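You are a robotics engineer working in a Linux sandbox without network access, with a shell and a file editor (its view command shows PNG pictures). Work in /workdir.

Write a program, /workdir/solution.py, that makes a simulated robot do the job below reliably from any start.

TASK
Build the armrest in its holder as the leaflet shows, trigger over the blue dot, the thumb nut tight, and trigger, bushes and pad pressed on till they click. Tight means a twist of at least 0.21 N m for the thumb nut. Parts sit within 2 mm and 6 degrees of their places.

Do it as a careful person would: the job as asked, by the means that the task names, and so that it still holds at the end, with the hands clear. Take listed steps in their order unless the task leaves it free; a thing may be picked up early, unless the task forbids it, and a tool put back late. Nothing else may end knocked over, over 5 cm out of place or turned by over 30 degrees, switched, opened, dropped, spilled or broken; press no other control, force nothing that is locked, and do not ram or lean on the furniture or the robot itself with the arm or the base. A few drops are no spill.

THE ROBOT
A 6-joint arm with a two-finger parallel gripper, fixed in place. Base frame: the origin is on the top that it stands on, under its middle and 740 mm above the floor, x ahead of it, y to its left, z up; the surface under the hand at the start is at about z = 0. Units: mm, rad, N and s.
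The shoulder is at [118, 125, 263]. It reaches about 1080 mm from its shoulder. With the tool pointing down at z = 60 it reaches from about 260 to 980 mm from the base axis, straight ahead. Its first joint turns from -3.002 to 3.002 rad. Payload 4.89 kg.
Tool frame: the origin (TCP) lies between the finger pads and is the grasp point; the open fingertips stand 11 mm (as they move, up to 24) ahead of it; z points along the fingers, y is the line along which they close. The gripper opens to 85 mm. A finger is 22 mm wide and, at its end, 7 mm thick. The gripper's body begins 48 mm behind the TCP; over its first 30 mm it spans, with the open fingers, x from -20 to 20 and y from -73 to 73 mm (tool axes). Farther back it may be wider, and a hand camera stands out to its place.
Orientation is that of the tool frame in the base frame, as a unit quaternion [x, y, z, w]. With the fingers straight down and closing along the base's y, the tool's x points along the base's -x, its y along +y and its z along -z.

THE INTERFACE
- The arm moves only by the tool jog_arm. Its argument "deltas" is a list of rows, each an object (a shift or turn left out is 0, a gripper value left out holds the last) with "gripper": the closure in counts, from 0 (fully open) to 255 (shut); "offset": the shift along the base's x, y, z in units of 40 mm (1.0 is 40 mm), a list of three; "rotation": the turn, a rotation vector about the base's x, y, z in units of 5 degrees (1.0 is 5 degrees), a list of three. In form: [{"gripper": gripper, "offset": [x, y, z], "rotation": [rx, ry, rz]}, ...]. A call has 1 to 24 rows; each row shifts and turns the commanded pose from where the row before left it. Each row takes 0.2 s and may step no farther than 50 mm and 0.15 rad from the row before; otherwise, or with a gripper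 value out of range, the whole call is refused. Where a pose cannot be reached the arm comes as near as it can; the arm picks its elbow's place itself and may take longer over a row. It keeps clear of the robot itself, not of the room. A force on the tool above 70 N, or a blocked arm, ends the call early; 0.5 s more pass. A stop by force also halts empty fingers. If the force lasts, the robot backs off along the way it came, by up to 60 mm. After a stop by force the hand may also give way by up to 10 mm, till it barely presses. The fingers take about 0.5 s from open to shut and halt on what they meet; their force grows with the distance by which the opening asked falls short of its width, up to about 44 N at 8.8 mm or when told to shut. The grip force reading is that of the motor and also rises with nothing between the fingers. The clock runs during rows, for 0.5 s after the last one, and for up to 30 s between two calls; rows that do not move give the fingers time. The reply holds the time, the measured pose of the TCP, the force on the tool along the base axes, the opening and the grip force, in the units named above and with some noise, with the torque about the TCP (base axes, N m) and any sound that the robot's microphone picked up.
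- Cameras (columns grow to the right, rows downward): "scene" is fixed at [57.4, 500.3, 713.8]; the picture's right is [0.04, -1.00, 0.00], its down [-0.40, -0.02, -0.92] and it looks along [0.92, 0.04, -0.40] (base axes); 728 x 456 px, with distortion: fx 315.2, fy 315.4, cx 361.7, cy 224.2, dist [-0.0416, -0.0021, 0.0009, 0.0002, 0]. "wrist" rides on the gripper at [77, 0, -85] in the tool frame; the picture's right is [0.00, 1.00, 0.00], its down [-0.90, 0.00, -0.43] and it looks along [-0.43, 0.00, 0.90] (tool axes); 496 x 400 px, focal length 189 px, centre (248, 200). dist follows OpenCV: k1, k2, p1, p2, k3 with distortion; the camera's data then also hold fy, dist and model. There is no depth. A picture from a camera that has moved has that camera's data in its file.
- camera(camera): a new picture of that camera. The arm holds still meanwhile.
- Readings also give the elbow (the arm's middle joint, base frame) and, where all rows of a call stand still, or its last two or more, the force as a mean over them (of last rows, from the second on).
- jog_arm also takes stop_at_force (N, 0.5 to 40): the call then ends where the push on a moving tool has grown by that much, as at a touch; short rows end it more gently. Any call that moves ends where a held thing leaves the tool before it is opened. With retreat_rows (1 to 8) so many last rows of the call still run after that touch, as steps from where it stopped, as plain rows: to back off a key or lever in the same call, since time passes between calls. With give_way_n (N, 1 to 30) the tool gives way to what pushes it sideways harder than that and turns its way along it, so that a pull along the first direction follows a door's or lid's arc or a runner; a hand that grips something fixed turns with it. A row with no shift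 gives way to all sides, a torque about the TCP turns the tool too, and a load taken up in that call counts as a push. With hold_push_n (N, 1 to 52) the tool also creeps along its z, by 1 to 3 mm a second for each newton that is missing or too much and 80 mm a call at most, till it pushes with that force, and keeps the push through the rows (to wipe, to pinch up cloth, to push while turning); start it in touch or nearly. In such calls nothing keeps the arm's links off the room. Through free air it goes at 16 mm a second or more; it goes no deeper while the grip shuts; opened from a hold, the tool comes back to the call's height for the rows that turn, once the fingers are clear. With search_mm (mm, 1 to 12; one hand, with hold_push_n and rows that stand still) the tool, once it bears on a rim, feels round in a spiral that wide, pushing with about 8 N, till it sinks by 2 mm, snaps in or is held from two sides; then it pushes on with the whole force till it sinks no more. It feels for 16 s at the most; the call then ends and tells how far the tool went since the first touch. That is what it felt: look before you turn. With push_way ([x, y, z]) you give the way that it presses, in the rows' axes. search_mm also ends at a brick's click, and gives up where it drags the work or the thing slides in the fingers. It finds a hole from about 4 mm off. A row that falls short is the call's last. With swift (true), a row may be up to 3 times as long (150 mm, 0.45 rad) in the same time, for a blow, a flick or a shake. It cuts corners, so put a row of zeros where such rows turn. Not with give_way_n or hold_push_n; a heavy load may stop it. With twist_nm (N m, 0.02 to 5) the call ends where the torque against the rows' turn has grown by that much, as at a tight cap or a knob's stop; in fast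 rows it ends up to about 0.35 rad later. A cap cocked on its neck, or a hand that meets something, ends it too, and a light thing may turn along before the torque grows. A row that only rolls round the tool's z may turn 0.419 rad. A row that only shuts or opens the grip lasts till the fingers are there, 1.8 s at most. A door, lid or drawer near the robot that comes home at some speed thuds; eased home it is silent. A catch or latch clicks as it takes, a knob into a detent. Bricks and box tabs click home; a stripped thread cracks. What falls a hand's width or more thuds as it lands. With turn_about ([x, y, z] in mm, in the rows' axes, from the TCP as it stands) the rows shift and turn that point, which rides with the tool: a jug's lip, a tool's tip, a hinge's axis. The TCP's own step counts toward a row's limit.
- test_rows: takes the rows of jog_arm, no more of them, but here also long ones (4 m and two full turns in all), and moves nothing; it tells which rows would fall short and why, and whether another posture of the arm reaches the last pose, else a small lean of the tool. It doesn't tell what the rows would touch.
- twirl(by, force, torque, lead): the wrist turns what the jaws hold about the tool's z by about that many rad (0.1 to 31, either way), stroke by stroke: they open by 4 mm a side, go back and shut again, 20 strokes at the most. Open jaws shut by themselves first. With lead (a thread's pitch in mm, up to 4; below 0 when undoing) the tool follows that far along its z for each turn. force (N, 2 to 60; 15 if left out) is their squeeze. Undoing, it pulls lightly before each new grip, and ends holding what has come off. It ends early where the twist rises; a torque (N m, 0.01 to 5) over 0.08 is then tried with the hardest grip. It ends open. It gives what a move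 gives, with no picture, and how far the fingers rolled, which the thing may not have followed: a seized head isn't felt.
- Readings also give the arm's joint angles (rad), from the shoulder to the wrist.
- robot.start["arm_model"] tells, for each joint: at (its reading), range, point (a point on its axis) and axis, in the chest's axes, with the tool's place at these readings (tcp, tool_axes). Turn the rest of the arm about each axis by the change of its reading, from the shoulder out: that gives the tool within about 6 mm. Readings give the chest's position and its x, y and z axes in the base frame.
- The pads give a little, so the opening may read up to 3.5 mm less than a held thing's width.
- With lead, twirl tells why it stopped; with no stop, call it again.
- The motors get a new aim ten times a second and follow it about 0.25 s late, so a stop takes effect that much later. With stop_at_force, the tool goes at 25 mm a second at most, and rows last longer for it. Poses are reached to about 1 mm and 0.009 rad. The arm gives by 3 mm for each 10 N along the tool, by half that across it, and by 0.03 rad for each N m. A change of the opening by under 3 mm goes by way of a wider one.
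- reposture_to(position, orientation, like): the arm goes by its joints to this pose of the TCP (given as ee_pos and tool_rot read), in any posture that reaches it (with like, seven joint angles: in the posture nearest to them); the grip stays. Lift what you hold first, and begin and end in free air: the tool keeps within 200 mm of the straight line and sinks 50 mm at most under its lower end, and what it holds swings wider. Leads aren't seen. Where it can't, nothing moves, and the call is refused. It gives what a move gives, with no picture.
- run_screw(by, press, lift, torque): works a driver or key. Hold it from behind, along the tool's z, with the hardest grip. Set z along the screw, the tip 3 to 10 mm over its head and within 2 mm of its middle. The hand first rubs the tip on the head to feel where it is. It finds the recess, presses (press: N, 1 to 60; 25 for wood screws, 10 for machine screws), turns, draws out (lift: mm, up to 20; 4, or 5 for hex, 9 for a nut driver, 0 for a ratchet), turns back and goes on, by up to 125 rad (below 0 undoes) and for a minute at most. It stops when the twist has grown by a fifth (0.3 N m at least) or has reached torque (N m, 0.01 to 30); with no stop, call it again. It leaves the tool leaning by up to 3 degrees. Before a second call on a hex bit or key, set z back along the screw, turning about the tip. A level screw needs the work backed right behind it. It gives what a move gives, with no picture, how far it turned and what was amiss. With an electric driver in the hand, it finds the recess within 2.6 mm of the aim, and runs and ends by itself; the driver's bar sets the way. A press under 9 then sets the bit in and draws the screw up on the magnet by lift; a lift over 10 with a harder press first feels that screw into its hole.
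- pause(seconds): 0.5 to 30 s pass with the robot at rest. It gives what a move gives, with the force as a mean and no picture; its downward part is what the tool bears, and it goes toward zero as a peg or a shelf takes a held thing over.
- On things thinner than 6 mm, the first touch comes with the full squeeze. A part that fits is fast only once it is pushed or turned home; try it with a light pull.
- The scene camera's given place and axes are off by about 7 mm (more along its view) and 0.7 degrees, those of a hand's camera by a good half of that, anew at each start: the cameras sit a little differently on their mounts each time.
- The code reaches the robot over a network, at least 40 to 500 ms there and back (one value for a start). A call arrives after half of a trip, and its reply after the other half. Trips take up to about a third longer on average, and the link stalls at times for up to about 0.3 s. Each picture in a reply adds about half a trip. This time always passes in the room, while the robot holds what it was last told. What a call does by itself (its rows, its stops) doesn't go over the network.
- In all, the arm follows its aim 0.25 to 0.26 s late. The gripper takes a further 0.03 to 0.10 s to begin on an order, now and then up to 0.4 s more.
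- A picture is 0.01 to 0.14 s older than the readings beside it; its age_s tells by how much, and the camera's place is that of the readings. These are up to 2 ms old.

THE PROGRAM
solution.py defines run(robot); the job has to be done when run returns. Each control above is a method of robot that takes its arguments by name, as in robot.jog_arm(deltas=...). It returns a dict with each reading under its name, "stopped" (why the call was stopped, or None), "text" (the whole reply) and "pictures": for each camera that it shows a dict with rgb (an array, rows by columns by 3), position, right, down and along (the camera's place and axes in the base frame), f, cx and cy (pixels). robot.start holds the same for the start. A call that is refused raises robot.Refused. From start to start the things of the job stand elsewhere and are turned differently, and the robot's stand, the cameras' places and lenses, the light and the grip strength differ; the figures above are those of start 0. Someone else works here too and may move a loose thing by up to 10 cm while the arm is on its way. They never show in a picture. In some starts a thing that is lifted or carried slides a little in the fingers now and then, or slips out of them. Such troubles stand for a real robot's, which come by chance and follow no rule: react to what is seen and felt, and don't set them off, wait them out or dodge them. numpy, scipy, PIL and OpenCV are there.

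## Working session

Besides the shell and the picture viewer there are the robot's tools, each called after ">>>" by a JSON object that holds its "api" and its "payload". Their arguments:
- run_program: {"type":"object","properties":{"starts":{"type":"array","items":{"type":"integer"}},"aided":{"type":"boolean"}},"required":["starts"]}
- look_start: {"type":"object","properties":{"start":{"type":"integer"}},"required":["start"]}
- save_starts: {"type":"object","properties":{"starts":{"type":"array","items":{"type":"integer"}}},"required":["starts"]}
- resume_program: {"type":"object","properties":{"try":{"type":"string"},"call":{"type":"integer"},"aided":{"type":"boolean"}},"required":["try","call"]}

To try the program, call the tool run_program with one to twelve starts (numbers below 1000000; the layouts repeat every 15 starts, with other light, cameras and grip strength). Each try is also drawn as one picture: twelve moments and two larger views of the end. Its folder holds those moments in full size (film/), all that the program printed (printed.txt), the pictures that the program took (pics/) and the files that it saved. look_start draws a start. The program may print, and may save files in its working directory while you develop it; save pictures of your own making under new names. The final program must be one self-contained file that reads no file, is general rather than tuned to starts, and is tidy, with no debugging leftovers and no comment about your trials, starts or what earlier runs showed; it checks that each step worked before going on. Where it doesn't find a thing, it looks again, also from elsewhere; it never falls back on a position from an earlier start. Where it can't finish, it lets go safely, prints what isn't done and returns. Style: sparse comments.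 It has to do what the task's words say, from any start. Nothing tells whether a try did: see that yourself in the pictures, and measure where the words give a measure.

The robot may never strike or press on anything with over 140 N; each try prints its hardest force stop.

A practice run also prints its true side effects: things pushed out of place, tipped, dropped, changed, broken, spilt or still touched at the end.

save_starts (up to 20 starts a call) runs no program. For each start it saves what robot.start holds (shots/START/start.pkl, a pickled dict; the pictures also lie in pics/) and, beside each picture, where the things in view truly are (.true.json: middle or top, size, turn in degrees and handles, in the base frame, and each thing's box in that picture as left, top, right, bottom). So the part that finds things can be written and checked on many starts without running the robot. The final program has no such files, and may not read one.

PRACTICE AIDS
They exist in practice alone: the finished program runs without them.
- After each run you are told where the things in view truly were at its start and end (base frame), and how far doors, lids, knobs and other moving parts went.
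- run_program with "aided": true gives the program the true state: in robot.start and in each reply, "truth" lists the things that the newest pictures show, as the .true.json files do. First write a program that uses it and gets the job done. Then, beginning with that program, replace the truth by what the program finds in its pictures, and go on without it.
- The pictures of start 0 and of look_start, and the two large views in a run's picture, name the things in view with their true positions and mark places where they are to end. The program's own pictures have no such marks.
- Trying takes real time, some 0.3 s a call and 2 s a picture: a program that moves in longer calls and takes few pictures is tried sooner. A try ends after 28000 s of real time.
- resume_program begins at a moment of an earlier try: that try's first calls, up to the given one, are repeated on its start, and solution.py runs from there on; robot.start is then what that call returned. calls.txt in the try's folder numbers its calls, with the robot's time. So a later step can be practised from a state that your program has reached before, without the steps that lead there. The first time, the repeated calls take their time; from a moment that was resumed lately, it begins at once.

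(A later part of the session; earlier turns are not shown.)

```bash
cd /workdir && cat src/c_arm.py src/d_vision.py
```

```text
# ---------------------------------------------------------------- the arm and its hand

SHOULDER = np.array([60.0, 0.0, 263.0])
UPPER_ARM, FOREARM, SIDE_STEP, WRIST_LINK, HAND_LENGTH = 425.0, 392.0, 134.0, 100.0, 242.0
JOINT_LOW = np.array([-2.3, -1.2, 0.13, -0.9, 0.35, -2.95])
JOINT_HIGH = np.array([2.3, 1.9, 2.84, 4.4, 2.79, 2.95])
DOWN = np.diag([-1.0, 1.0, -1.0])
CAMERA_MOUNT = pose([77, 0, -85], turn(Z * 90 * DEG) @ turn(-X * 25.5 * DEG))
OPENINGS = ([0, 60, 120, 170, 200, 215, 235, 255], [85.0, 65.2, 45.0, 27.9, 18.0, 13.1, 6.2, 0.0])
WIDE = 85.0


def spin(axis, angles):
    """Rotation matrices about one base axis, for an array of angles."""
    i, j = (axis + 1) % 3, (axis + 2) % 3
    R = np.zeros(np.shape(angles) + (3, 3))
    R[..., axis, axis] = 1
    R[..., i, i] = R[..., j, j] = np.cos(angles)
    R[..., j, i] = np.sin(angles)
    R[..., i, j] = -np.sin(angles)
    return R


def joints_for(T):
    """Joint angles for one or many tool poses, elbow up; NaN where out of reach."""
    R = T[..., :3, :3]
    w = T[..., :3, 3] - HAND_LENGTH * R[..., 2] - SHOULDER
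    with np.errstate(invalid="ignore"):
        reach = np.sqrt(w[..., 0] ** 2 + w[..., 1] ** 2 - SIDE_STEP ** 2)
        pan = np.arctan2(w[..., 1], w[..., 0]) - np.arctan2(SIDE_STEP, reach)
        M = spin(2, -pan) @ R
        sway = np.arcsin(np.clip(-M[..., 1, 2], -1, 1))
        pitch = np.arctan2(-M[..., 0, 2], -M[..., 2, 2])
        N = np.swapaxes(spin(1, pitch) @ spin(0, -sway) @ DOWN, -1, -2) @ M
        u, v = reach - WRIST_LINK * np.cos(pitch), w[..., 2] + WRIST_LINK * np.sin(pitch)
        elbow = np.arccos((u * u + v * v - UPPER_ARM ** 2 - FOREARM ** 2) / (2 * UPPER_ARM * FOREARM))
    lift = np.arctan2(u, v) - np.arctan2(FOREARM * np.sin(elbow), UPPER_ARM + FOREARM * np.cos(elbow))
    return np.stack([pan, lift, elbow, lift + elbow - pitch, sway + np.pi / 2,
                     np.arctan2(N[..., 1, 0], N[..., 0, 0])], -1)


def allowed(q):
    pitch = q[..., 1] + q[..., 2] - q[..., 3]
    return ((q > JOINT_LOW) & (q < JOINT_HIGH)).all(-1) & (pitch > -1.6) & (pitch < 1.0)


def arm_chain(q):
    """The tool pose and the elbow, forearm end, wrist corner and wrist centre, for joint angles."""
    pan, lift, bend, wrist, sway, roll = np.moveaxis(q, -1, 0)
    pitch, zero = lift + bend - wrist, np.zeros_like(pan)
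    elbow = UPPER_ARM * np.stack([np.sin(lift), zero, np.cos(lift)], -1)
    end = elbow + FOREARM * np.stack([np.sin(lift + bend), zero, np.cos(lift + bend)], -1)
    corner = end + SIDE_STEP * Y
    centre = corner + WRIST_LINK * np.stack([np.cos(pitch), zero, -np.sin(pitch)], -1)
    base = spin(2, pan)
    places = np.stack([elbow, end, corner, centre], -2) @ np.swapaxes(base, -1, -2) + SHOULDER
    T = np.zeros(pan.shape + (4, 4))
    T[..., :3, :3] = base @ spin(1, pitch) @ spin(0, np.pi / 2 - sway) @ DOWN @ spin(2, roll)
    T[..., :3, 3] = places[..., 3, :] + HAND_LENGTH * T[..., :3, 2]
    T[..., 3, 3] = 1
    return T, places


def arm_balls(q):
    """Balls that cover the forearm and the wrist."""
    elbow, end, corner, centre = np.moveaxis(arm_chain(q)[1], -2, 0)
    centres = [elbow + (end - elbow) * t for t in np.linspace(0, 1, 9)]
    centres += [end + (corner - end) * t for t in (-0.15, 0.35, 0.7, 1.0)]
    centres += [corner + (centre - corner) * t for t in (-0.2, 0.5)] + [elbow + corner - end]
    return np.stack(centres, -2), np.array([66] + [50] * 8 + [52, 48, 48, 52] + [50, 48, 70], float)


def fingertip(width):
    """How far the fingertips stand ahead of the TCP."""
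    return np.sqrt(57.5 ** 2 - (width / 2 - 5.7) ** 2) - 33.4


def finger_joints(width):
    """The inner knuckle, the outer knuckle and the driver's end of one finger, as (y, z)."""
    tip = fingertip(width)
    swing = np.arctan2(tip + 33.4, width / 2 - 5.7) - np.arctan2(44, 37)
    driver = [30.6 + 31.5 * np.cos(swing) + 3.7 * np.sin(swing), -83.5 + 31.5 * np.sin(swing) - 3.7 * np.cos(swing)]
    return np.array([[width / 2 + 7.5, tip - 44.5], [width / 2 + 25.5, tip - 51], driver])


def hand_balls(width):
    """Balls that cover the hand, in the tool frame, and a flag for those of the pads."""
    half, tip = width / 2, fingertip(width)
    inner, outer, driver = finger_joints(width)
    pad = [(x, half + y, tip, 0) for x in (-11, -5.5, 0, 5.5, 11) for y in (0, 7.5)]
    pad += [(x, half + 3.75, tip - z, 3.75) for x in (-7.4, -2.5, 2.5, 7.4) for z in (3.75, 9, 15, 21, 27, 34)]
    finger = [(x, half + y, tip - z, 4) for x in (-3.7, 3.7) for y, z in [(7.5, 8), (9, 15), (10, 23), (10.5, 32)]]
    for t in np.linspace(0, 1, 5):
        finger += [(x * (8 + 4.5 * min(1, 3 * t)), *(inner + t * ([13.2, -77.5] - inner)), 7) for x in (-1, 0, 1)]
        finger += [(x, *(outer + t * (driver - outer)), 7.5) for x in (-6.5, 6.5)]
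    finger += [(0, *((inner + outer) / 2), 8), (0, *((driver + [30.6, -83.5]) / 2), 12)]
    body = [(x, y, -57, 9) for x in (-8, 8) for y in (-12, 0, 12)] + [(0, y, -76, 24) for y in (-14, 14)]
    body += [(0, 0, z, 41) for z in (-112, -135)] + [(0, 0, z, 44) for z in (-165, -195, -225, -255)]
    body += [(83, 0, -95, 27), (55, 0, -112, 11)] + [(-41, y, z, 17) for y in (-14, 14) for z in (-86, -112)]
    one_side = np.array(pad + finger)
    balls = np.vstack([one_side, one_side * [1, -1, 1, 1], body])
    is_pad = np.arange(len(one_side)) < len(pad)
    return balls[:, :3], balls[:, 3], np.concatenate([is_pad, is_pad, np.zeros(len(body), bool)])


def hand_outlines(width):
    """Corner sets of the convex pieces of the hand that its camera sees."""
    half, tip = width / 2, fingertip(width)
    inner, outer, driver = finger_joints(width)

    def link(ends):
        return np.array([[s * x, y, z] for (cy, cz), x in ends for y, z in circle(6, cy, cz, 8) for s in (-1, 1)])

    pieces = [np.array(list(itertools.product((-11, 11), (half, half + 7.5), (tip - 37.5, tip)))),
              np.array([[x, half + y, tip - z] for x in (-7.5, 7.5) for y, z in [(7, 2), (11, 2), (15, 25), (7, 42)]]),
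              link([(inner, 14), (inner + 0.25 * ([13.2, -77.5] - inner), 19.5), ((13.2, -77.5), 19.5)]),
              link([(outer, 13.5), (driver, 13.5)]), link([(inner, 8), (outer, 8), (driver, 8)])]
    body = np.array([[12, -18, -48], [12, 18, -48], [12, -32, -62], [12, 32, -62], [30, -35, -85], [30, 35, -85]])
    return pieces + [p * [1, -1, 1] for p in pieces] + [body]


def counts_for(width):
    return int(round(np.interp(width, OPENINGS[1][::-1], OPENINGS[0][::-1])))


class Arm:
    """Moves the robot and keeps its newest readings, in the frame of the hand camera's data."""

    def __init__(self, robot):
        self.robot = robot
        self.counts = 0
        self.offsets = []
        self.offset = np.zeros(3)
        self.clicks = 0
        self.note(robot.start)

    def note(self, reply):
        self.reply = reply
        self.tool = pose(reply["ee_pos"] + self.offset, Rotation.from_quat(reply["tool_rot"]).as_matrix())
        self.force, self.torque = np.array(reply.get("mean force", reply["ft_force"])), np.array(reply["torque"])
        self.width = reply["width"]
        self.stopped = reply["stopped"] or ("out of reach" if "out of reach" in reply["text"] else None)
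        self.clicks += "snap" in reply["text"] or "click" in reply["text"]
        return reply

    @property
    def place(self):
        return self.tool[:3, 3]

    @property
    def joints(self):
        return joints_for(self.tool)

    def picture(self):
        picture = self.robot.camera(camera="wrist")["pictures"]["wrist"]
        stated = np.array(picture["position"]) - self.tool[:3, :3] @ CAMERA_MOUNT[:3, 3]
        self.offsets.append(stated - self.reply["ee_pos"])
        self.offset = np.median(self.offsets, 0)
        self.tool[:3, 3] = self.reply["ee_pos"] + self.offset
        return picture

    def row(self, shift=(0, 0, 0), rotation=(0, 0, 0)):
        return {"gripper": self.counts, "offset": [float(v) / 40 for v in shift],
                "rotation": [float(v) / (5 * DEG) for v in rotation]}

    def rows_through(self, poses, step=45.0, angle=0.14):
        rows = []
        for a, b in zip([self.tool] + list(poses), poses):
            shift, rotation = b[:3, 3] - a[:3, 3], turn_of(b[:3, :3] @ a[:3, :3].T)
            count = int(np.ceil(max(norm(shift) / step, norm(rotation) / angle, 1e-3)))
            rows += [self.row(shift / count, rotation / count)] * count
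        return rows

    def run(self, rows, **options):
        """Runs the rows and tells whether all of them ran."""
        for i in range(0, len(rows), 24):
            self.note(self.robot.jog_arm(deltas=rows[i:i + 24], **options))
            if self.stopped:
                return False
        return True

    def move(self, goal, step=45.0, rest=0, **options):
        return self.run(self.rows_through([goal], step) + [self.row()] * rest, **options)

    def shift(self, offset, step=45.0, rest=0, **options):
        return self.move(shifted(self.tool, offset), step, rest, **options)

    def rest(self, rows=3, **options):
        return self.run([self.row()] * rows, **options)

    def settle(self, goal):
        """Creeps up to a pose. Each move ends a little at random, so later steps are damped more."""
        for gain in (1.0, 0.5, 0.35):
            shift, rotation = goal[:3, 3] - self.place, turn_of(goal[:3, :3] @ self.tool[:3, :3].T)
            gain = 1.0 if norm(shift) > 2.5 else gain
            self.run([self.row(gain * shift, gain * rotation)] + [self.row()] * (gain == 1))

    def relax(self):
        """Gives way till nothing presses on the tool."""
        for _ in range(3):
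            push = np.where(np.abs(self.force) > [1.5, 1.5, 2.5], self.force, 0) * [0.15, 0.15, 0.33]
            push[2] = max(push[2], 0)
            if not push.any():
                break
            self.run([self.row(push), self.row(), self.row()])

    def open_to(self, width):
        self.counts = counts_for(width)
        self.rest(1)


# ---------------------------------------------------------------- pictures and edge fitting

COLOURS = ["table", "wood", "brass", "orange", "blue", "black", "dark", "steel", "white"]


class Lens:
    """What has been learnt about the hand camera: its true place on the mount, and its colours."""

    def __init__(self):
        self.correction = np.eye(4)
        self.table_tint = None


def relative_tints(rgb, free, lens):
    """Greenness, warmth and brightness of each pixel on a log scale, less those of the green table."""
    red, green, blue = np.moveaxis(np.log(rgb + 4), -1, 0)
    tints = np.stack([green - (red + blue) / 2, red - blue, (red + green + blue) / 3], -1)
    some = tints[::2, ::2][free[::2, ::2]]
    some = some[(some[:, 0] > 0.075) & (np.abs(some[:, 1]) < 0.3) & (some[:, 2] > 4.2)]
    tint = lens.table_tint
    if tint is None:
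        counts, greens, warms = np.histogram2d(some[:, 0], some[:, 1], (20, 30), [(0.07, 0.27), (-0.3, 0.3)])
        i, j = np.unravel_index(ndimage.gaussian_filter(counts, 1).argmax(), counts.shape)
        tint = np.array([greens[i] + 0.005, warms[j] + 0.01, 5.1])
    alike = some[(np.abs(some[:, :2] - tint[:2]) < [0.03, 0.07]).all(1)]
    if len(alike) > 1500:
        tint = lens.table_tint = np.append(np.median(alike[:, :2], 0), np.percentile(alike[:, 2], 65))
    return (tints - tint).astype(np.float32)


def colours_of(tints):
    """Each pixel's index in COLOURS."""
    green, warm, bright = np.moveaxis(tints, -1, 0)
    yellow = green - 0.2 * warm
    tests = {"blue": (warm < -0.3) & (bright > -1.6), "black": bright < -1.6,
             "brass": (warm > 0.15) & (green > 0.02) & (yellow > -0.085), "orange": (warm > 0.6) & (yellow < -0.225),
             "wood": warm > 0.24, "dark": (bright < -0.75) & (green < -0.04), "table": green > -0.04,
             "white": (bright > 0.1) & (warm > 0.035), "steel": True}
    return np.select(list(tests.values()), [COLOURS.index(name) for name in tests]).astype(np.uint8)


class View:
    def __init__(self, picture, lens, width):
        self.rgb, self.f, self.lens = picture["rgb"], picture["f"], lens
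        self.centre = np.array([picture["cx"], picture["cy"]]) - 0.5
        self.size = np.array(self.rgb.shape[1::-1])
        axes = np.column_stack([picture["right"], picture["down"], picture["along"]])
        self.stated = pose(picture["position"], Rotation.from_matrix(axes).as_matrix())
        self.distortion = picture.get("dist")
        self.smooth = cv2.GaussianBlur(self.rgb.astype(np.float32), (0, 0), 0.6)
        self.hand = np.zeros(self.rgb.shape[:2], np.uint8)
        if width is not None:
            self.cover_hand(width)
        self.tints = relative_tints(self.smooth, self.hand == 0, lens)
        self.colours = colours_of(self.tints)

    @property
    def camera(self):
        return self.stated @ self.lens.correction

    @property
    def eye(self):
        return self.camera[:3, 3]

    @property
    def tool(self):
        return self.stated @ inverse(CAMERA_MOUNT)

    def cover_hand(self, width):
        for corners in hand_outlines(width):
            pixels = np.clip(self.project(apply(self.tool, corners)), -2000, 2000)
            cv2.fillConvexPoly(self.hand, cv2.convexHull(np.round(pixels).astype(np.int32)), 1)
        calibrated = self.lens.correction[:3, 3].any()
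        self.hand = cv2.dilate(self.hand, np.ones((5, 5) if calibrated else (21, 21), np.uint8))

    def project(self, points):
        local = apply(inverse(self.camera), points)
        flat = np.where(local[..., 2:] > 5, local[..., :2] / np.maximum(local[..., 2:], 5), 50.0)
        if self.distortion is not None:
            r2 = np.minimum(np.sum(flat * flat, -1, keepdims=True), 3)
            flat = flat * (1 + self.distortion[0] * r2 + self.distortion[1] * r2 * r2)
        return self.centre + self.f * flat

    def shows(self, pixels, margin=3):
        inside = ((pixels > margin) & (pixels < self.size - 1 - margin)).all(-1)
        at = np.where(inside[..., None], pixels + 0.5, 0).astype(int)
        return inside & (self.hand[at[..., 1], at[..., 0]] == 0)


def sample(image, pixels):
    grid = pixels.reshape(-1, pixels.shape[-2], 2).astype(np.float32)
    values = cv2.remap(image, grid, None, cv2.INTER_LINEAR, borderMode=cv2.BORDER_REPLICATE)
    return values.reshape(pixels.shape[:-1] + image.shape[2:])


def in_front(thing, view, others):
    """Those of the other things that may hide some of this one."""
    eye, ray = view.eye, thing.middle - view.eye
    found = []
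    for other in others:
        t = np.clip((other.middle - eye) @ ray / (ray @ ray), 0, 1)
        if other is not thing and norm(eye + t * ray - other.middle) < other.shape.radius + thing.shape.radius:
            found.append(other)
    return found


def edge_points(thing, view, others):
    """The thing's edge points that the picture should show: index, place and whether on an outline."""
    eye = view.eye
    index, outline = thing.shape.visible_edges(apply(inverse(thing.pose), eye))
    points = apply(thing.pose, thing.shape.points[index])
    seen = view.shows(view.project(points))
    for other in in_front(thing, view, others) if seen.any() else []:
        seen[seen] = ~other.hides(points[seen], eye)
    return index[seen], points[seen], outline[seen]


def find_edges(thing, view, points, index, reach):
    """Looks across each model edge for an edge in the picture: its place, normal and strength."""
    pixels = view.project(points)
    along = unit(view.project(points + 0.5 * thing.shape.tangents[index] @ thing.pose[:3, :3].T) - pixels)
    across = along[:, ::-1] * [1, -1]
    steps = np.arange(-reach - 1, reach + 1.01, 0.5)
    line = pixels[:, None] + steps[:, None] * across[:, None]
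    profile = sum(sample(view.smooth, line + k * along[:, None]) for k in (-1, 0, 1)) / 3
    slope = norm(profile[:, 2:] - profile[:, :-2]) / np.sqrt(profile.mean((1, 2)) + 10)[:, None]
    before, middle, after, steps = slope[:, :-2], slope[:, 1:-1], slope[:, 2:], steps[2:-2]
    merit = np.minimum(middle, 2.5) * np.exp(-0.5 * (steps / (0.6 * reach)) ** 2)
    merit *= (middle >= after) & (middle > before)
    best = np.arange(len(pixels)), merit.argmax(1)
    a, b, c = before[best], middle[best], after[best]
    offset = steps[best[1]] + np.clip(0.25 * (a - c) / np.minimum(a - 2 * b + c, -1e-6), -0.25, 0.25)
    return pixels + offset[:, None] * across, across, np.clip(b / 1.3 - 0.2, 0, 1) * (merit[best] > 0)


class Match:
    """Edges of one thing as found in one picture."""

    def __init__(self, thing, view, others, reach):
        self.thing, self.view = thing, view
        self.index, points, self.outline = edge_points(thing, view, others)
        self.count = len(points)
        if self.count:
            self.pixels, self.normals, self.strength = find_edges(thing, view, points, self.index, reach)
            self.share = thing.shape.weights[self.index]

    def misfit(self):
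        """Pixel errors, and their slopes by a move of the thing and by one of the camera."""
        points, camera = apply(self.thing.pose, self.thing.shape.points[self.index]), self.view.camera
        local = apply(inverse(camera), points)
        errors = np.sum((self.pixels - self.view.project(points)) * self.normals, 1)
        depth = np.maximum(local[:, 2:], 5)
        pull = np.column_stack([self.normals, -np.sum(self.normals * local[:, :2] / depth, 1)]) * self.view.f / depth
        world = pull @ camera[:3, :3].T
        return (errors, np.hstack([world, np.cross(points - self.thing.middle, world)]),
                -np.hstack([pull, np.cross(local, pull)]))


def stiffness(shifts, turns, axes=np.eye(3)):
    """How firmly a fit keeps to its first guess, from spreads in mm and degrees about these axes."""
    K = np.zeros((6, 6))
    K[:3, :3] = axes @ np.diag(1 / np.square(shifts)) @ axes.T
    K[3:, 3:] = axes @ np.diag(1 / np.square(np.array(turns) * DEG)) @ axes.T
    return K


FREE = stiffness([10, 10, 10], [15, 15, 15])
LEVEL = stiffness([10, 10, 0.01], [0.01, 0.01, 15])


def fit(things, views, reaches, prior=FREE, others=(), lens=None):
    """Moves the things till their edges lie on those of the pictures; given a lens, the camera too."""
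    first = [(thing.middle, thing.pose[:3, :3]) for thing in things]
    size = 6 * len(things) + 6
    for reach in reaches:
        matches = [[Match(thing, view, others, reach) for view in views] for thing in things]
        for _ in range(2):
            H, g = np.zeros((size, size)), np.zeros(size)
            H[-6:, -6:] = stiffness([2, 2, 2], [0.3, 0.3, 0.3]) * (1 if lens else 1e12)
            for i, thing in enumerate(things):
                own = np.r_[6 * i:6 * i + 6]
                both = np.r_[own, size - 6:size]
                H[np.ix_(own, own)] += prior
                g[own] -= prior @ np.r_[thing.middle - first[i][0], turn_of(thing.pose[:3, :3] @ first[i][1].T)]
                for match in (m for m in matches[i] if m.count):
                    errors, by_thing, by_camera = match.misfit()
                    J = np.hstack([by_thing, by_camera])
                    weights = match.strength * match.share / (1 + (errors / (0.25 * reach)) ** 2)
                    H[np.ix_(both, both)] += J.T @ (J * weights[:, None])
                    g[both] += J.T @ (errors * weights)
            step = np.linalg.solve(H, g).reshape(-1, 6)
            for thing, change in zip(things, step):
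                thing.pose = shifted(turned(thing.pose, change[3:], thing.middle), change[:3])
            if lens:
                lens.correction = lens.correction @ pose(step[-1, :3], turn(step[-1, 3:]))


def edge_support(thing, views, others=()):
    """The share of the thing's edges that the pictures bear out."""
    found, total = 0.0, 8.0
    for match in (Match(thing, view, others, 2.5) for view in views):
        if match.count:
            found += np.sum(match.share * match.strength * np.exp(-0.5 * (match.misfit()[0] / 0.7) ** 2))
            total += match.share.sum()
    return found / total
```

```bash
cd /workdir && cat src/e_find.py
```

```text
# ---------------------------------------------------------------- finding things

def is_table(tints):
    green, warm, bright = np.moveaxis(tints, -1, 0)
    return (np.abs(green) < 0.04) & (np.abs(warm) < 0.11) & (bright > -0.7) & (bright < 0.45)


def seen_at(view, image, points):
    """A picture's values where it shows these points, and whether it shows them."""
    pixels = view.project(points)
    shown = view.shows(pixels)
    at = np.where(shown[..., None], pixels + 0.5, 0).astype(int)
    return image[at[..., 1], at[..., 0]], shown


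class Table:
    """The rectangle of the green table top, as far as the pictures show it."""

    def __init__(self, views):
        x, y = np.meshgrid(np.arange(-600, 1800, 8.0), np.arange(-1500, 1500, 8.0))
        points, green = np.dstack([x, y, 0 * x]), np.zeros(x.shape, bool)
        for view in views:
            solid = ndimage.binary_opening(is_table(view.tints), np.ones((5, 5)))
            values, shown = seen_at(view, solid, points)
            green |= values & shown
        labels, count = ndimage.label(ndimage.binary_closing(green, iterations=3))
        sizes = np.bincount(labels[green], minlength=count + 1)[1:]
        if not count or sizes.max() < 500:
            raise Setback("the table is not in sight")
        keep = np.isin(labels, 1 + np.flatnonzero(sizes > 0.15 * sizes.max()))
        centre, size, angle = cv2.minAreaRect(points[keep][:, :2].astype(np.float32))
        self.pose, self.half = pose([*centre, 0], turn(Z * angle * DEG)), np.array(size) / 2

    def inset(self, points):
        """How far inside the table's outline each point lies."""
        return (self.half - np.abs(apply(inverse(self.pose), points)[..., :2])).min(-1)

    def grid(self, spacing):
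        xs, ys = (np.arange(-int(h / spacing), int(h / spacing) + 1) * spacing for h in self.half)
        return apply(self.pose, at_height(np.array(list(itertools.product(xs, ys))), 0))

    def walls(self, views):
        """Planes beyond those edges of the table where no floor shows and the robot does not stand."""
        planes = []
        for axis, side in itertools.product((0, 1), (1, -1)):
            out, along = side * self.pose[:3, axis], self.pose[:3, 1 - axis]
            edge = self.pose[:3, 3] + out * self.half[axis]
            strip = np.array([edge + out * d + along * t * self.half[1 - axis]
                              for d in (90, 130, 170) for t in np.linspace(-0.9, 0.9, 30)])
            bright = np.concatenate([values[shown, 2] for values, shown in (seen_at(v, v.tints, strip) for v in views)])
            floor = len(bright) > 20 and np.mean(bright < -0.6) > 0.4
            if not floor and (edge - SHOULDER) @ out > 200:
                planes.append([*-out, edge @ out + 15])
        return np.array(planes).reshape(-1, 4)


# How far a pixel of each of COLOURS speaks for a thing of some material.
LIKENESS = {
    "wood": [-1, 1, 0, 0.5, 0, 0, 0, -0.2, -0.2],
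    "brass": [-1, -0.5, 1, -1, -1, -0.5, -0.5, -0.3, 0],
    "orange": [-1, -0.5, -1, 1, -1, -0.3, -0.5, -1, -1],
    "blue": [-1, -1, -1, -1, 1, -0.3, -0.5, -0.3, -1],
    "black": [-1, -1, -1, -1, -0.5, 1, 1, -0.2, -1],
    "steel": [-1, -0.7, -0.3, -0.3, -0.3, -0.2, 0.3, 1, 0.7],
    "white": [-1, -0.7, -1, -1, -1, -1, -1, 0.2, 1],
    "tin": [-1, -1, -1, -1, 1, 0, 0.3, 1, 1],
    "paper": [-1, -0.5, 0, 0, 0, 0.5, 0.8, 1, 1],
}


def silhouette(view, thing):
    mask = np.zeros(view.hand.shape, np.uint8)
    for solid in thing.shape.solids:
        corners = apply(thing.pose, solid.corners)
        between = (corners[:, None] + np.linspace(0, 1, 9)[:, None, None, None] * (corners - corners[:, None]))
        points = between.reshape(-1, 3) if solid.radius > 100 else corners
        points = points[(points - view.eye) @ view.camera[:3, 2] > 20]
        if len(points):
            cv2.fillConvexPoly(mask, cv2.convexHull(np.round(view.project(points)).astype(np.int32)), 1)
    return cv2.dilate(mask, np.ones((3, 3), np.uint8)) > 0


def off_table(view, table):
    """The pixels whose rays miss the table."""
    u, v = np.meshgrid(*(np.arange(0, n, 4) + 1.5 - c for n, c in zip(view.size, view.centre)))
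    rays = np.dstack([u, v, np.full(u.shape, view.f)]) @ view.camera[:3, :3].T
    ground = view.eye + rays * view.eye[2] / np.maximum(-rays[..., 2:], 1e-3)
    return np.kron(table.inset(ground) < 12, np.ones((4, 4), bool))[:view.size[1], :view.size[0]]


class Evidence:
    """What some pictures say for a thing of one colour, leaving out the given pixels."""

    def __init__(self, colour, views, masks):
        self.layers = []
        for view, mask in zip(views, masks):
            values = np.array(LIKENESS[colour], np.float32)[view.colours]
            values = cv2.GaussianBlur(np.where(mask, np.minimum(values, 0) * (mask == 2), values), (0, 0), 0.7)
            shown = (view.hand == 0).astype(np.float32)
            lens = np.array([[view.f, 0, view.centre[0]], [0, view.f, view.centre[1]], [0, 0, 1]])
            self.layers.append((lens @ inverse(view.camera)[:3], cv2.merge([values * shown, shown])))

    def at(self, points):
        """A value from -1 to 1 for each point, with near pictures counting most."""
        count = points.size // 3
        flat = np.resize(points.astype(np.float32), (count // 256 + 1, 256, 3))
        total = np.zeros(flat.shape[:2] + (2,), np.float32)
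        for matrix, image in self.layers:
            u, v, depth = cv2.split(cv2.transform(flat, matrix))
            scale = 1 / np.maximum(depth, 20)
            share = np.minimum(1.5, 300 * scale) * (depth > 20)
            total += cv2.remap(image, u * scale, v * scale, cv2.INTER_LINEAR) * cv2.merge([share, share])
        return (total[..., 0] / (total[..., 1] + 0.4)).ravel()[:count].reshape(points.shape[:-1])


def probes(kind, T, count=45):
    """Points of a thing that lies so, in its own frame, which must show its colour. Steel mirrors on its sides."""
    thing = Thing(kind, T)
    low, high = thing.corners.min(0), thing.corners.max(0)
    steps = np.clip(np.sqrt(count * (high - low)[:2] / (high - low)[1::-1]).round(), 3, 20).astype(int)
    places = np.array(list(itertools.product(*[a + (b - a) * (np.arange(n) + 0.5) / n
                                               for a, b, n in zip(low, high, steps)])))
    places = places + 0.7 * (places - (low + high)[:2] / 2) / steps
    bottom, top = thing.span(places)
    hit = top > bottom
    levels = [top[hit]] + ([] if kind.colour in ("steel", "wood", "paper") else [0.85 * bottom[hit] + 0.15 * top[hit]])
    return apply(inverse(T), np.vstack([np.column_stack([places[hit], z]) for z in levels]))


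def rough_poses(kind, evidence, table, centre, radius, lifts, rests):
    """Poses from a lattice that suit the colours best: (score, pose, probe points)."""
    found = []
    for rest in rests:
        points = probes(kind, rest)
        extent = np.ptp(apply(rest, kind.shape.corners), axis=0)
        spacing = np.clip(0.25 * extent[:2].min(), 4, 30)
        spots = table.grid(spacing)
        spots = spots[norm(spots[:, :2] - centre[:2]) < radius]
        spots = np.concatenate([spots + Z * lift for lift in lifts])
        lying = apply(rest, points)
        values = evidence.at(spots + Z * np.median(lying[norm(lying[:, :2]) < 0.4 * extent[:2].max(), 2]))
        best = np.argsort(-values)[:250 if extent.max() < 60 else 700]
        spots = spots[best[values[best] > -0.1]]
        upright = abs(rest[2, 2]) > 0.99
        half = kind.symmetry == 2 and upright or kind.reversible and abs(rest[2, 2]) < 0.01
        yaws = [0] if kind.symmetry == 0 and upright else range(0, 180 if half else 360, 12 if extent.max() > 60 else 30)
        for yaw in yaws if len(spots) else []:
            T = pose(R=turn(Z * yaw * DEG)) @ rest
            scores = evidence.at(spots[:, None] + apply(T, points[::2])).mean(1)
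            found += [(scores[k], shifted(T, spots[k]), points) for k in np.argsort(-scores)[:25]]
    return sorted(found, key=lambda entry: -entry[0])


def polish(kind, T, points, evidence, level):
    """Nudges a pose to where the colours fit best."""
    rng, middle = np.random.default_rng(0), points.mean(0)
    reach = np.clip(0.1 * kind.shape.radius, 2, 14)
    mean, sigma = np.zeros(6), np.array([reach, reach, 4, 8 * DEG, 8 * DEG, 7 * DEG]) * ([1, 1, 0, 0, 0, 1] if level else 1)
    lying, centre = (points - middle) @ T[:3, :3].T, apply(T, middle)
    for _ in range(6):
        steps = mean + sigma * rng.standard_normal((90, 6))
        turns = Rotation.from_rotvec(steps[:, 3:]).as_matrix()
        scores = evidence.at(lying @ np.swapaxes(turns, 1, 2) + (centre + steps[:, :3])[:, None]).mean(1)
        elite = steps[np.argsort(0.05 * norm(steps[:, 3:5]) - scores)[:12]]
        mean, sigma = elite.mean(0), 0.3 * sigma + 0.8 * elite.std(0)
    return shifted(turned(T, mean[3:], centre), mean[:3])


def best_views(views, thing, count):
    worth = [view.shows(view.project(thing.corners)).mean() / norm(view.eye - thing.middle) for view in views]
    return [views[k] for k in np.argsort(worth)[::-1][:count] if worth[k] > 0]


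class Finder:
    """Searches some pictures for one thing after another."""

    def __init__(self, views, table, known):
        self.views, self.table, self.known = views, table, []
        self.masks = [2 * off_table(view, table).astype(np.uint8) for view in views]
        self.boards = [np.zeros_like(mask) for mask in self.masks]
        for thing in known:
            self.explain(thing)

    def explain(self, thing):
        """Marks the pixels that a known thing accounts for."""
        self.known.append(thing)
        alike = (np.array(LIKENESS[thing.kind.colour]) > 0) | (thing.kind in (LEAFLET, TIN, CARTON, STAND))
        for view, mask in zip(self.views, self.boards if thing.kind in (PARTS_BOARD, SLEEVE_BOARD) else self.masks):
            mask[silhouette(view, thing) & alike[view.colours]] = 1

    def search(self, kind, centre=np.zeros(3), radius=np.inf, tries=6):
        """The thing of this kind that the pictures bear out best, if any, and its merit."""
        masks = self.masks
        if kind.colour not in ("black", "steel", "white", "tin"):
            masks = [(mask == 1) | (board == 1) & (kind.colour == "wood") for mask, board in zip(masks, self.boards)]
        evidence = Evidence(kind.colour, self.views, masks)
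        level = kind not in PARTS
        rough = rough_poses(kind, evidence, self.table, centre, radius, (0,) if level else (0, 12, 24), kind.rests)
        best, tried = (None, 0.0), []
        for score, T, points in rough:
            middle = apply(T, kind.shape.middle)
            if len(tried) >= tries or score < rough[0][0] - 0.45:
                break
            if any(norm(middle - other) < 0.6 * kind.shape.radius and angle_between(T[2, :3], R[2]) < 0.3
                   and (kind.symmetry != 1 or angle_between(T[0, :3], R[0]) < 1) for other, R in tried):
                continue
            tried.append((middle, T[:3, :3]))
            thing = Thing(kind, polish(kind, T, points, evidence, level))
            near = best_views(self.views, thing, 6)
            reaches = (6, 4, 3, 2) if kind.shape.radius > 50 else (3, 2, 2)
            fit([thing], near, reaches, LEVEL if level else FREE, self.known)
            thing.scores = evidence.at(apply(thing.pose, points)).mean(), edge_support(thing, near, self.known)
            merit = 0.5 * thing.scores[0] + thing.scores[1] + 0.05 * (thing.up[2] > 0.9)
            if merit > best[1]:
                best = thing, merit
        return best
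```

```bash
cd /workdir && cat src/f_plan.py src/g_skills.py
```

```text
# ---------------------------------------------------------------- planning

class Grip:
    """A way to hold a part: the tool's pose in the part's frame, the part's width there, a cost."""

    def __init__(self, point, closing, approach, depth, width, cost, exact=True):
        axes = np.column_stack([np.cross(closing, approach), closing, approach])
        self.pose = pose(np.asarray(point) + approach * (depth - fingertip(width)), axes)
        self.point, self.width, self.cost, self.exact = point, width, cost, exact

    def squared(self, held):
        """The part's pose in the tool frame once the fingers have centred it."""
        point = apply(held, self.point)
        return shifted(turned(held, turn_of(turn_between(held[:3, :3] @ self.pose[:3, 1], Y)), point), -Y * point[1])


def fan(point, closing, width, leans, depth, cost=0.0, exact=40):
    """Grips at one point, leaning from straight down about the closing line, with the hand either way round."""
    return [Grip(point, side * np.asarray(closing), turn(np.asarray(closing) * lean * DEG) @ -Z, depth, width,
                 cost + (lean / 15) ** 2 * 0.3 + abs(lean) / 15, abs(lean) <= exact)
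            for lean in leans for side in (1, -1)]


def leans(limit, step=15):
    return range(-limit, limit + 1, step)


def round_grips(width, points, limit, exact):
    return [grip for a in np.arange(12) * 15 * DEG for z, depth, cost in points
            for grip in fan([0, 0, z], turn(Z * a) @ Y, width, leans(limit), depth, cost, exact)]


def grips_for(kind):
    if kind is COLUMN:
        return [grip for closing, width, cost in [(Y, 21, 0), (X, 46, 0.3)]
                for z, depth, limit, more in [(105, 15, 60, 0), (108, 7, 180, 2), (60, 8, 135, 3), (14, 7, 180, 4)]
                for grip in fan([0, 0, z], closing, width, leans(limit), depth, cost + more, 45 if z > 100 else -1)]
    if kind is SLEEVE:
        grips = [grip for x, cost in [(0, 0), (-25, 1.5), (25, 1), (50, 3)]
                 for grip in fan([x, 0, 80], Y, 44, leans(180), 10, cost, 30)]
        grips += [grip for closing, width in [(Y, 33.5), (X, 57.5)] for z in (25, 45)
                  for grip in fan([0, 0, z], closing, width, leans(180), 5, 5, -1)]
        return grips + [grip for a in np.arange(12) * 15 * DEG
                        for grip in fan([0, 0, 101], turn(Z * a) @ Y, 8, leans(60), 5, 6, -1)]
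    if kind is TRIGGER:
        return [grip for closing, width, cost in [(Y, 24, 0), (X, 18, 0.3)]
                for grip in fan([0, 0, 39], closing, width, leans(180), 3.5, cost, 15)] + [
                grip for closing, width in [(Y, 16), (X, 12)]
                for grip in fan([0, 0, 16], closing, width, leans(180), 4, 3, -1)]
    if kind is PLUNGER:
        return round_grips(12, [(8, 3.5, 0)], 180, 0)
    if kind is RING:
        return round_grips(36, [(2, 3.5, 0), (2, 1.2, 2)], 30, 15)
    if kind is WASHER:
        return round_grips(24, [(1.25, 3, 0), (1.25, 0.7, 2)], 30, 15)
    if kind is NUT:
        return round_grips(28, [(6, 3.5, 0), (6, 1, 1)], 90, 0)
    if kind is BUSH:
        return round_grips(30, [(8, 4, 0)], 90, 15)
    if kind is PLATE:
        return [grip for x, cost in [(0, 0), (-15, 0.7), (15, 0.7), (-35, 2), (35, 2), (-55, 4), (55, 4)]
                for grip in fan([x, 0, 3.5], Y, 44, leans(180), 2.5, cost, 15 if abs(x) < 20 else -1)]
    return [grip for x, cost in [(0, 0), (-25, 0.7), (25, 0.7), (-50, 2), (50, 2), (-80, 4), (80, 4)]
            for grip in fan([x, 0, 14], Y, 56, leans(180), 9, cost, 15 if abs(x) < 30 else -1)]


GRIPS = {kind: grips_for(kind) for kind in PARTS}


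def spread(poses, points):
    """The points as they stand at each of the poses."""
    return points @ np.swapaxes(poses[..., :3, :3], -1, -2) + poses[..., None, :3, 3]


def skin(shape, spacing=7.0):
    """Points all over a shape."""
    points = [shape.points[::max(1, len(shape.points) // 120)]]
    for solid in shape.solids:
        low, high = solid.corners.min(0), solid.corners.max(0)
        grid = np.array(list(itertools.product(*[np.linspace(a + 0.01, b - 0.01, 2 + int((b - a) / spacing))
                                                 for a, b in zip(low, high)])))
        points.append(grid[(solid.distance(grid) <= 0) & (solid.distance(grid) > -spacing / 2)])
    return np.vstack(points)


SKINS = {kind: skin(kind.shape) for kind in PARTS}


def line_distance(points, a, b):
    t = np.clip(np.sum((points - a) * (b - a), -1) / np.sum((b - a) ** 2, -1), 0, 1)
    return norm(points - a - t[..., None] * (b - a))


def clear_of_itself(tools, q, width):
    """Whether the hand and the forearm keep as far from the robot's own body as it demands."""
    elbow, end, corner, _ = np.moveaxis(arm_chain(q)[1], -2, 0)[:, :, None]
    centres, radii, _ = hand_balls(width)
    some = (radii > 10) | (np.arange(len(radii)) % 7 == 0)
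    hand, radii, on_camera = spread(tools, centres[some]), radii[some], centres[some, 0] > 50
    arm, thickness = (balls[..., 3:15, :] if balls.ndim > 1 else balls[3:15] for balls in arm_balls(q))
    foot, (plate, pole) = SHOULDER * [1, 1, 0.4], STAND.shape.solids
    spare = [line_distance(arm, foot, SHOULDER) - thickness - 113,
             line_distance(hand, foot, SHOULDER) - radii - 98,
             line_distance(hand, SHOULDER + corner - end, elbow + corner - end) - radii - np.where(on_camera, 88, 98),
             (line_distance(hand, elbow, end) - radii - 92)[:, on_camera],
             plate.distance(hand) - radii - 12, plate.distance(arm) - thickness - 27,
             pole.distance(arm) - thickness - 20]
    return np.hstack(spare).min(1) > 0


class Room:
    """Everything that the robot knows to be around it."""

    def __init__(self):
        self.stand = Thing(STAND, np.eye(4))
        self.things = []
        self.walls = np.zeros((0, 4))
        self.table = None
        self.unknown_below = 0.0

    def all(self, kind):
        return [thing for thing in self.things if thing.kind is kind]

    def one(self, kind):
        return next(iter(self.all(kind)), None)

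    def gaps(self, points, radii, ignore=(), within=25.0):
        """For balls in the base frame, each one's gap to the table, the walls and the things."""
        flat, radii = points.reshape(-1, 3), np.broadcast_to(radii, points.shape[:-1]).ravel()
        reach = within + radii.max()
        distance = np.minimum(flat[:, 2] - self.unknown_below, reach)
        for wall in self.walls:
            distance = np.minimum(distance, flat @ wall[:3] + wall[3])
        low, high = flat.min(0) - reach, flat.max(0) + reach
        for thing in self.things + [self.stand]:
            corners = thing.corners
            if thing not in ignore and (corners.max(0) > low).all() and (corners.min(0) < high).all():
                margin = 8.0 if thing.kind in (LEAFLET, TIN, CARTON) else 0.0
                distance = np.minimum(distance, thing.distance(flat, reach + margin) - margin)
        return np.minimum(distance - radii, within).reshape(points.shape[:-1])

    def hand_gap(self, tools, width, ignore=(), within=25.0):
        """The least gap of the hand and arm at each tool pose; far below zero where out of reach."""
        q = joints_for(tools)
        result = np.full(len(tools), -100.0)
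        ok = allowed(q)
        ok[ok] = clear_of_itself(tools[ok], q[ok], width)
        if ok.any():
            centres, radii, _ = hand_balls(width)
            big = radii > 10
            result[ok] = np.minimum.reduce([
                self.gaps(spread(tools[ok], centres[~big]), radii[~big], ignore, within).min(1),
                self.gaps(spread(tools[ok], centres[big]), radii[big], ignore, within + 3).min(1) - 3,
                self.gaps(*arm_balls(q[ok]), ignore, within + 5).min(1) - 5])
        return result

    def gap(self, tools, width, load=None, within=25.0):
        """The same with a held part, given as (thing, its pose in the tool frame)."""
        if load is None:
            return self.hand_gap(tools, width, (), within)
        thing, held = load
        part = self.gaps(spread(tools @ held, SKINS[thing.kind]), 0.0, [thing], within).min(1)
        return np.minimum(part, self.hand_gap(tools, width, [thing], within))


def joint_line(a, b):
    """Tool poses on the straight line between two sets of joint angles, a row apart."""
    tools = arm_chain(a + np.linspace(0, 1, 12)[:, None] * (b - a))[0]
    swing = max(norm(turn_of(q[:3, :3] @ p[:3, :3].T)) for p, q in zip(tools, tools[1:]))
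    count = int(np.ceil(11 * max(norm(np.diff(tools[:, :3, 3], axis=0)).max() / 44, swing / 0.135, 0.01)))
    return arm_chain(a + np.linspace(0, 1, 3 * count + 1)[1:, None] * (b - a))[0]


def raised(tool, height):
    """Joint angles that put the tool at this height, drawn in toward the base as far as needed."""
    inward = -unit((tool[:3, 3] - SHOULDER) * [1, 1, 0])
    for back in (0, 15, 40, 80, 140, -30, -80):
        q = joints_for(shifted(tool, Z * max(0, height - tool[2, 3]) + inward * back))
        if allowed(q):
            return q
    return None


def plan_path(room, start, goal, width, load=None):
    """Tool poses that lead from start to goal clear of everything, or None."""
    a, b = joints_for(start), joints_for(goal)
    if not allowed(b) or np.isnan(a).any():
        return None
    ends = np.minimum(room.gap(np.array([start, goal]), width, load), 14) - 1.5
    high = max(start[2, 3], goal[2, 3])
    routes = [[]]
    for height in [high, high + 30, high + 70, max(high + 110, 250), 330, 420]:
        first, last = raised(start, height), raised(goal, height)
        routes += [[first], [last], [first, last]]
        if first is not None and last is not None:
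            routes += [[first, np.r_[first[:5], last[5]], last], [first, np.r_[last[:5], first[5]], last]]
    for margin, stops in itertools.product((14.0, 6.0), routes):
        if any(q is None for q in stops):
            continue
        stops = [a] + stops + [b]
        legs = [joint_line(p, q) for p, q in zip(stops, stops[1:]) if p is a or norm(p - q) > 1e-4]
        tools = np.concatenate(legs)
        need = np.minimum.reduce([ends[0] + margin / 70 * norm(tools[:, :3, 3] - start[:3, 3]),
                                  ends[1] + margin / 70 * norm(tools[:, :3, 3] - goal[:3, 3])]).clip(None, margin)
        if all((room.gap(tools[k::3], width, load, 16.0) >= need[k::3]).all() for k in (1, 0, 2)):
            return [tool for leg in legs for tool in [*leg[2::3], leg[-1]]][:-1]
    return None


def camera_at(eye, target, upward, lift=0.0):
    """The tool pose that aims the camera at a point, which then shows above the picture's middle."""
    along = unit(target - eye)
    right = unit(np.cross(along, upward))
    axes = turn(-right * lift) @ np.column_stack([right, np.cross(along, right), along])
    return pose(eye, axes) @ inverse(CAMERA_MOUNT)


def plan_views(room, tool, target, distance, count, width=WIDE, taken=()):
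    """Tool poses for pictures of a point from well-spread directions, in the order to take them."""
    tools, rays, costs = [], [], []
    for height, around, extra in itertools.product((80, 62, 48, 35), range(0, 360, 30), (0, 45, 110)):
        out = turn(Z * around * DEG) @ X
        ray = np.cos(height * DEG) * out + np.sin(height * DEG) * Z
        for roll in (0, 70, -70):
            tools.append(camera_at(target + ray * (distance + extra), target, turn(Z * roll * DEG) @ out, 8 * DEG))
            rays.append(ray)
            costs.append(extra / 60 + abs(height - 62) / 50 + abs(roll) / 300)
    tools, rays, costs = np.array(tools), np.array(rays), np.array(costs)
    ok = np.flatnonzero(allowed(joints_for(tools)))
    ok = ok[room.hand_gap(tools[ok], width, within=14.0) > 12] if len(ok) else ok
    tools, rays, costs = tools[ok], rays[ok], costs[ok]
    sight = target + rays[:, None] * np.arange(20, 150, 8.0)[:, None]
    for thing in room.things if len(ok) else []:
        if thing.distance(target[None])[0] > 6:
            costs += 2.0 * (thing.distance(sight.reshape(-1, 3), 10.0).reshape(len(rays), -1).min(1) < 6)
    chosen, taken, q, joints = [], list(taken), joints_for(tool), joints_for(tools)
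    for _ in range(count if len(ok) else 0):
        apart = np.min([angle_between(rays, ray) for ray in taken] + [np.full(len(rays), 50 * DEG)], 0)
        best = np.argmin(costs + 0.25 * np.abs(joints - q).max(1) - apart / (12 * DEG))
        chosen.append(tools[best])
        taken.append(rays[best])
        q = joints[best]
    return chosen


def plan_survey(room, tool, points, height, farthest, count, width, inset=-50.0):
    """Tool poses for up to so many pictures that between them show each point from several sides."""
    lattice = room.table.grid(110.0)
    tools = []
    for place, pitch, roll in itertools.product(lattice, (-20, 10, 40), range(-150, 151, 60)):
        heading = turn(Z * np.arctan2(place[1], place[0] - SHOULDER[0]))
        R = heading @ turn(-Y * pitch * DEG) @ turn(Z * roll * DEG) @ DOWN
        tools.append(pose(place + Z * height - R @ CAMERA_MOUNT[:3, 3], R))
    tools = np.array(tools)
    tools = tools[allowed(joints_for(tools))]
    tools = tools[(room.table.inset(backed(tools, HAND_LENGTH)[:, :3, 3]) > inset)
                  & (room.table.inset(tools[:, :3, 3]) > inset)]
    tools = tools[room.hand_gap(tools, width, within=16.0) > 15]
    cameras, joints = tools @ CAMERA_MOUNT, joints_for(tools)
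    rays = points - cameras[:, None, :3, 3]
    x, y, z = np.moveaxis(rays @ cameras[:, :3, :3], -1, 0)
    worth = (np.abs(x) < 1.2 * z) * (y > -0.95 * z) * (y < 0.3 * z) * np.clip(3 - 3 * norm(rays) / farthest, 0, 1)
    rays, need, chosen, q = unit(rays), np.ones(len(points)), [], joints_for(tool)
    for _ in range(count if len(tools) else 0):
        gain = worth @ need
        best = np.argmax(gain / (1 + 0.1 * np.abs(joints - q).max(1)))
        if gain[best] < 0.012 * len(points):
            break
        chosen.append(best)
        need, q = need * (1 - 0.7 * worth[best]), joints[best]
        alike = np.clip(1 - np.arccos(np.clip(np.sum(rays * rays[best], -1), -1, 1)) / (30 * DEG), 0, 1)
        worth = worth * (1 - alike * worth[best])
    ordered, q = [], joints_for(tool)
    while chosen:
        nearest = min(chosen, key=lambda k: np.abs((joints[k] - q) * [3, 3, 3, 1, 1, 1]).max())
        chosen.remove(nearest)
        ordered.append(tools[nearest])
        q = joints[nearest]
    return ordered


def backed(tools, distance):
    return tools @ pose(-Z * distance)


def discomfort(tools):
    """A cost for tool poses near the ends of the arm's range; infinite beyond them."""
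    q = joints_for(tools)
    cost = 3 * np.maximum(0, 0.45 - q[..., 2]) + np.maximum(0, np.abs(q[..., 5]) - 2.2) + 0.15 * np.abs(q[..., 5])
    return np.where(allowed(q), cost, np.inf)


def grasp_costs(room, thing, tools, width, leave):
    """For grips on a thing as it lies: a cost, and how far to open before and after."""
    cost, opening = np.full(len(tools), np.inf), np.zeros(len(tools))
    base = np.maximum.reduce([discomfort(t) for t in (tools, shifted(tools, leave), backed(tools, 35))])
    live = np.flatnonzero(np.isfinite(base))
    if len(live):
        live = live[room.hand_gap(tools[live], width, [thing], 3.0) > 0.3]
    for spare, extra in [(18, 0), (11, 0.5), (6, 2)]:
        wide = min(WIDE, width + spare)
        if not len(live):
            break
        gap = np.min([room.hand_gap(backed(tools[live], back), wide, (), 3.0) for back in (0, 10, 22, 35)], 0)
        beside = room.hand_gap(shifted(tools[live], 4 * Z), wide, [thing], 4.0)
        total = np.where(gap > 0.3, base[live] + extra + (4 - beside), np.inf)
        better = total < cost[live]
        cost[live[better]], opening[live[better]] = total[better], wide
        live = live[cost[live] > base[live] + extra + 0.5]
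    return cost, opening


# ---------------------------------------------------------------- handling

class Setback(Exception):
    """A step did not go as planned."""


def variants(kind, T):
    """The poses in which a thing looks the same as in this one."""
    count = {0: 12, 1: 1, 2: 2}[kind.symmetry]
    return [T @ pose(R=turn(Z * 2 * np.pi * k / count)) for k in range(count)]


class Plan:
    """A grip on a thing, the openings before and after, and the pose that the thing is to get."""

    def __init__(self, grip, opening, goal, release):
        self.grip, self.opening, self.goal, self.release = grip, opening, goal, release


def plan_move(room, thing, grips, goals, rise):
    """The best grip that can take the thing and bring it down on one of the goals, or None."""
    best, least, here = None, np.inf, thing.pose
    for width in sorted({grip.width for grip in grips}):
        group = [grip for grip in grips if grip.width == width]
        local = np.array([grip.pose for grip in group])
        reachable = np.any([np.isfinite(discomfort(goal @ local)) for goal in goals], 0)
        taking, openings = np.full(len(group), np.inf), np.zeros(len(group))
        taking[reachable], openings[reachable] = grasp_costs(room, thing, here @ local[reachable], width, 25 * Z)
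        taking += [grip.cost for grip in group]
        for goal in goals:
            live = np.flatnonzero(taking < least)
            thing.pose = goal
            giving, releases = grasp_costs(room, thing, goal @ local[live], width, rise * Z)
            thing.pose = here
            total = taking[live] + giving
            if len(live) and total.min() < least:
                k = total.argmin()
                least, best = total[k], Plan(group[live[k]], openings[live[k]], goal, releases[k])
    return best


class Worker:
    def __init__(self, robot):
        self.robot, self.arm = robot, Arm(robot)
        self.room, self.lens = Room(), Lens()
        self.load = None

    def go(self, goal):
        path = plan_path(self.room, self.arm.tool, goal, self.arm.width, self.load)
        if path is None:
            raise Setback("no clear way for the arm")
        if not self.arm.run(self.arm.rows_through(path)):
            raise Setback("the arm was stopped on its way: " + self.arm.stopped)

    def look(self):
        return View(self.arm.picture(), self.lens, self.arm.width)

    def look_around(self, target, distance, count):
        views = []
        for tool in plan_views(self.room, self.arm.tool, target, distance, count, self.arm.width):
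            self.go(tool)
            views.append(self.look())
        return views

    def tour(self, points, height, farthest, count, inset=-50.0):
        views = []
        for tool in plan_survey(self.room, self.arm.tool, points, height, farthest, count, self.arm.width, inset):
            try:
                self.go(tool)
                views.append(self.look())
            except Setback:
                continue
        return views

    def overview(self):
        """Finds the table and the walls from high up."""
        arm, room, first = self.arm, self.room, self.robot.start["pictures"]
        views = [View(first["wrist"], self.lens, arm.width), View(first["scene"], Lens(), None)]
        room.table, room.unknown_below = Table(views), 270.0
        spots = room.table.grid(40.0)
        hub = spots[np.argmin(np.abs(norm(spots - SHOULDER * X) - 560) + 2 * np.maximum(0, 280 - room.table.inset(spots)))]
        arm.shift(Z * max(0, 330 - arm.place[2]))
        arm.shift(hub + 400 * Z - arm.place)
        views.append(self.look())
        room.table = Table(views)
        high = views[2:] + self.tour(room.table.grid(50.0), 580, 1300, 4, inset=110.0)
        room.table = Table(high)
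        room.walls = room.table.walls(high)
        return high

    def study(self, thing, count=2):
        views = self.look_around(thing.middle, 115 + 0.6 * thing.shape.radius, count)
        fit([thing], views, (5, 4, 3, 2), others=self.room.things)
        return views

    def take(self, thing, plan):
        arm, tool = self.arm, thing.pose @ plan.grip.pose
        arm.open_to(plan.opening)
        self.go(backed(tool, 35))
        arm.move(backed(tool, 30), rest=1)
        arm.move(backed(tool, 2), step=5, stop_at_force=6)
        arm.settle(tool)
        arm.open_to(0)
        arm.rest(2)
        self.load = thing, plan.grip.squared(inverse(arm.tool) @ thing.pose)

    def check_load(self):
        thing, held = self.load
        view = self.look()
        thing.pose = view.tool @ held
        fit([thing], [view], (8, 5, 3, 2), stiffness([0.3, 0.1, 5], [0.2, 1, 0.3], view.tool[:3, :3]), self.room.things)
        self.load = thing, inverse(view.tool) @ thing.pose
        return view
```

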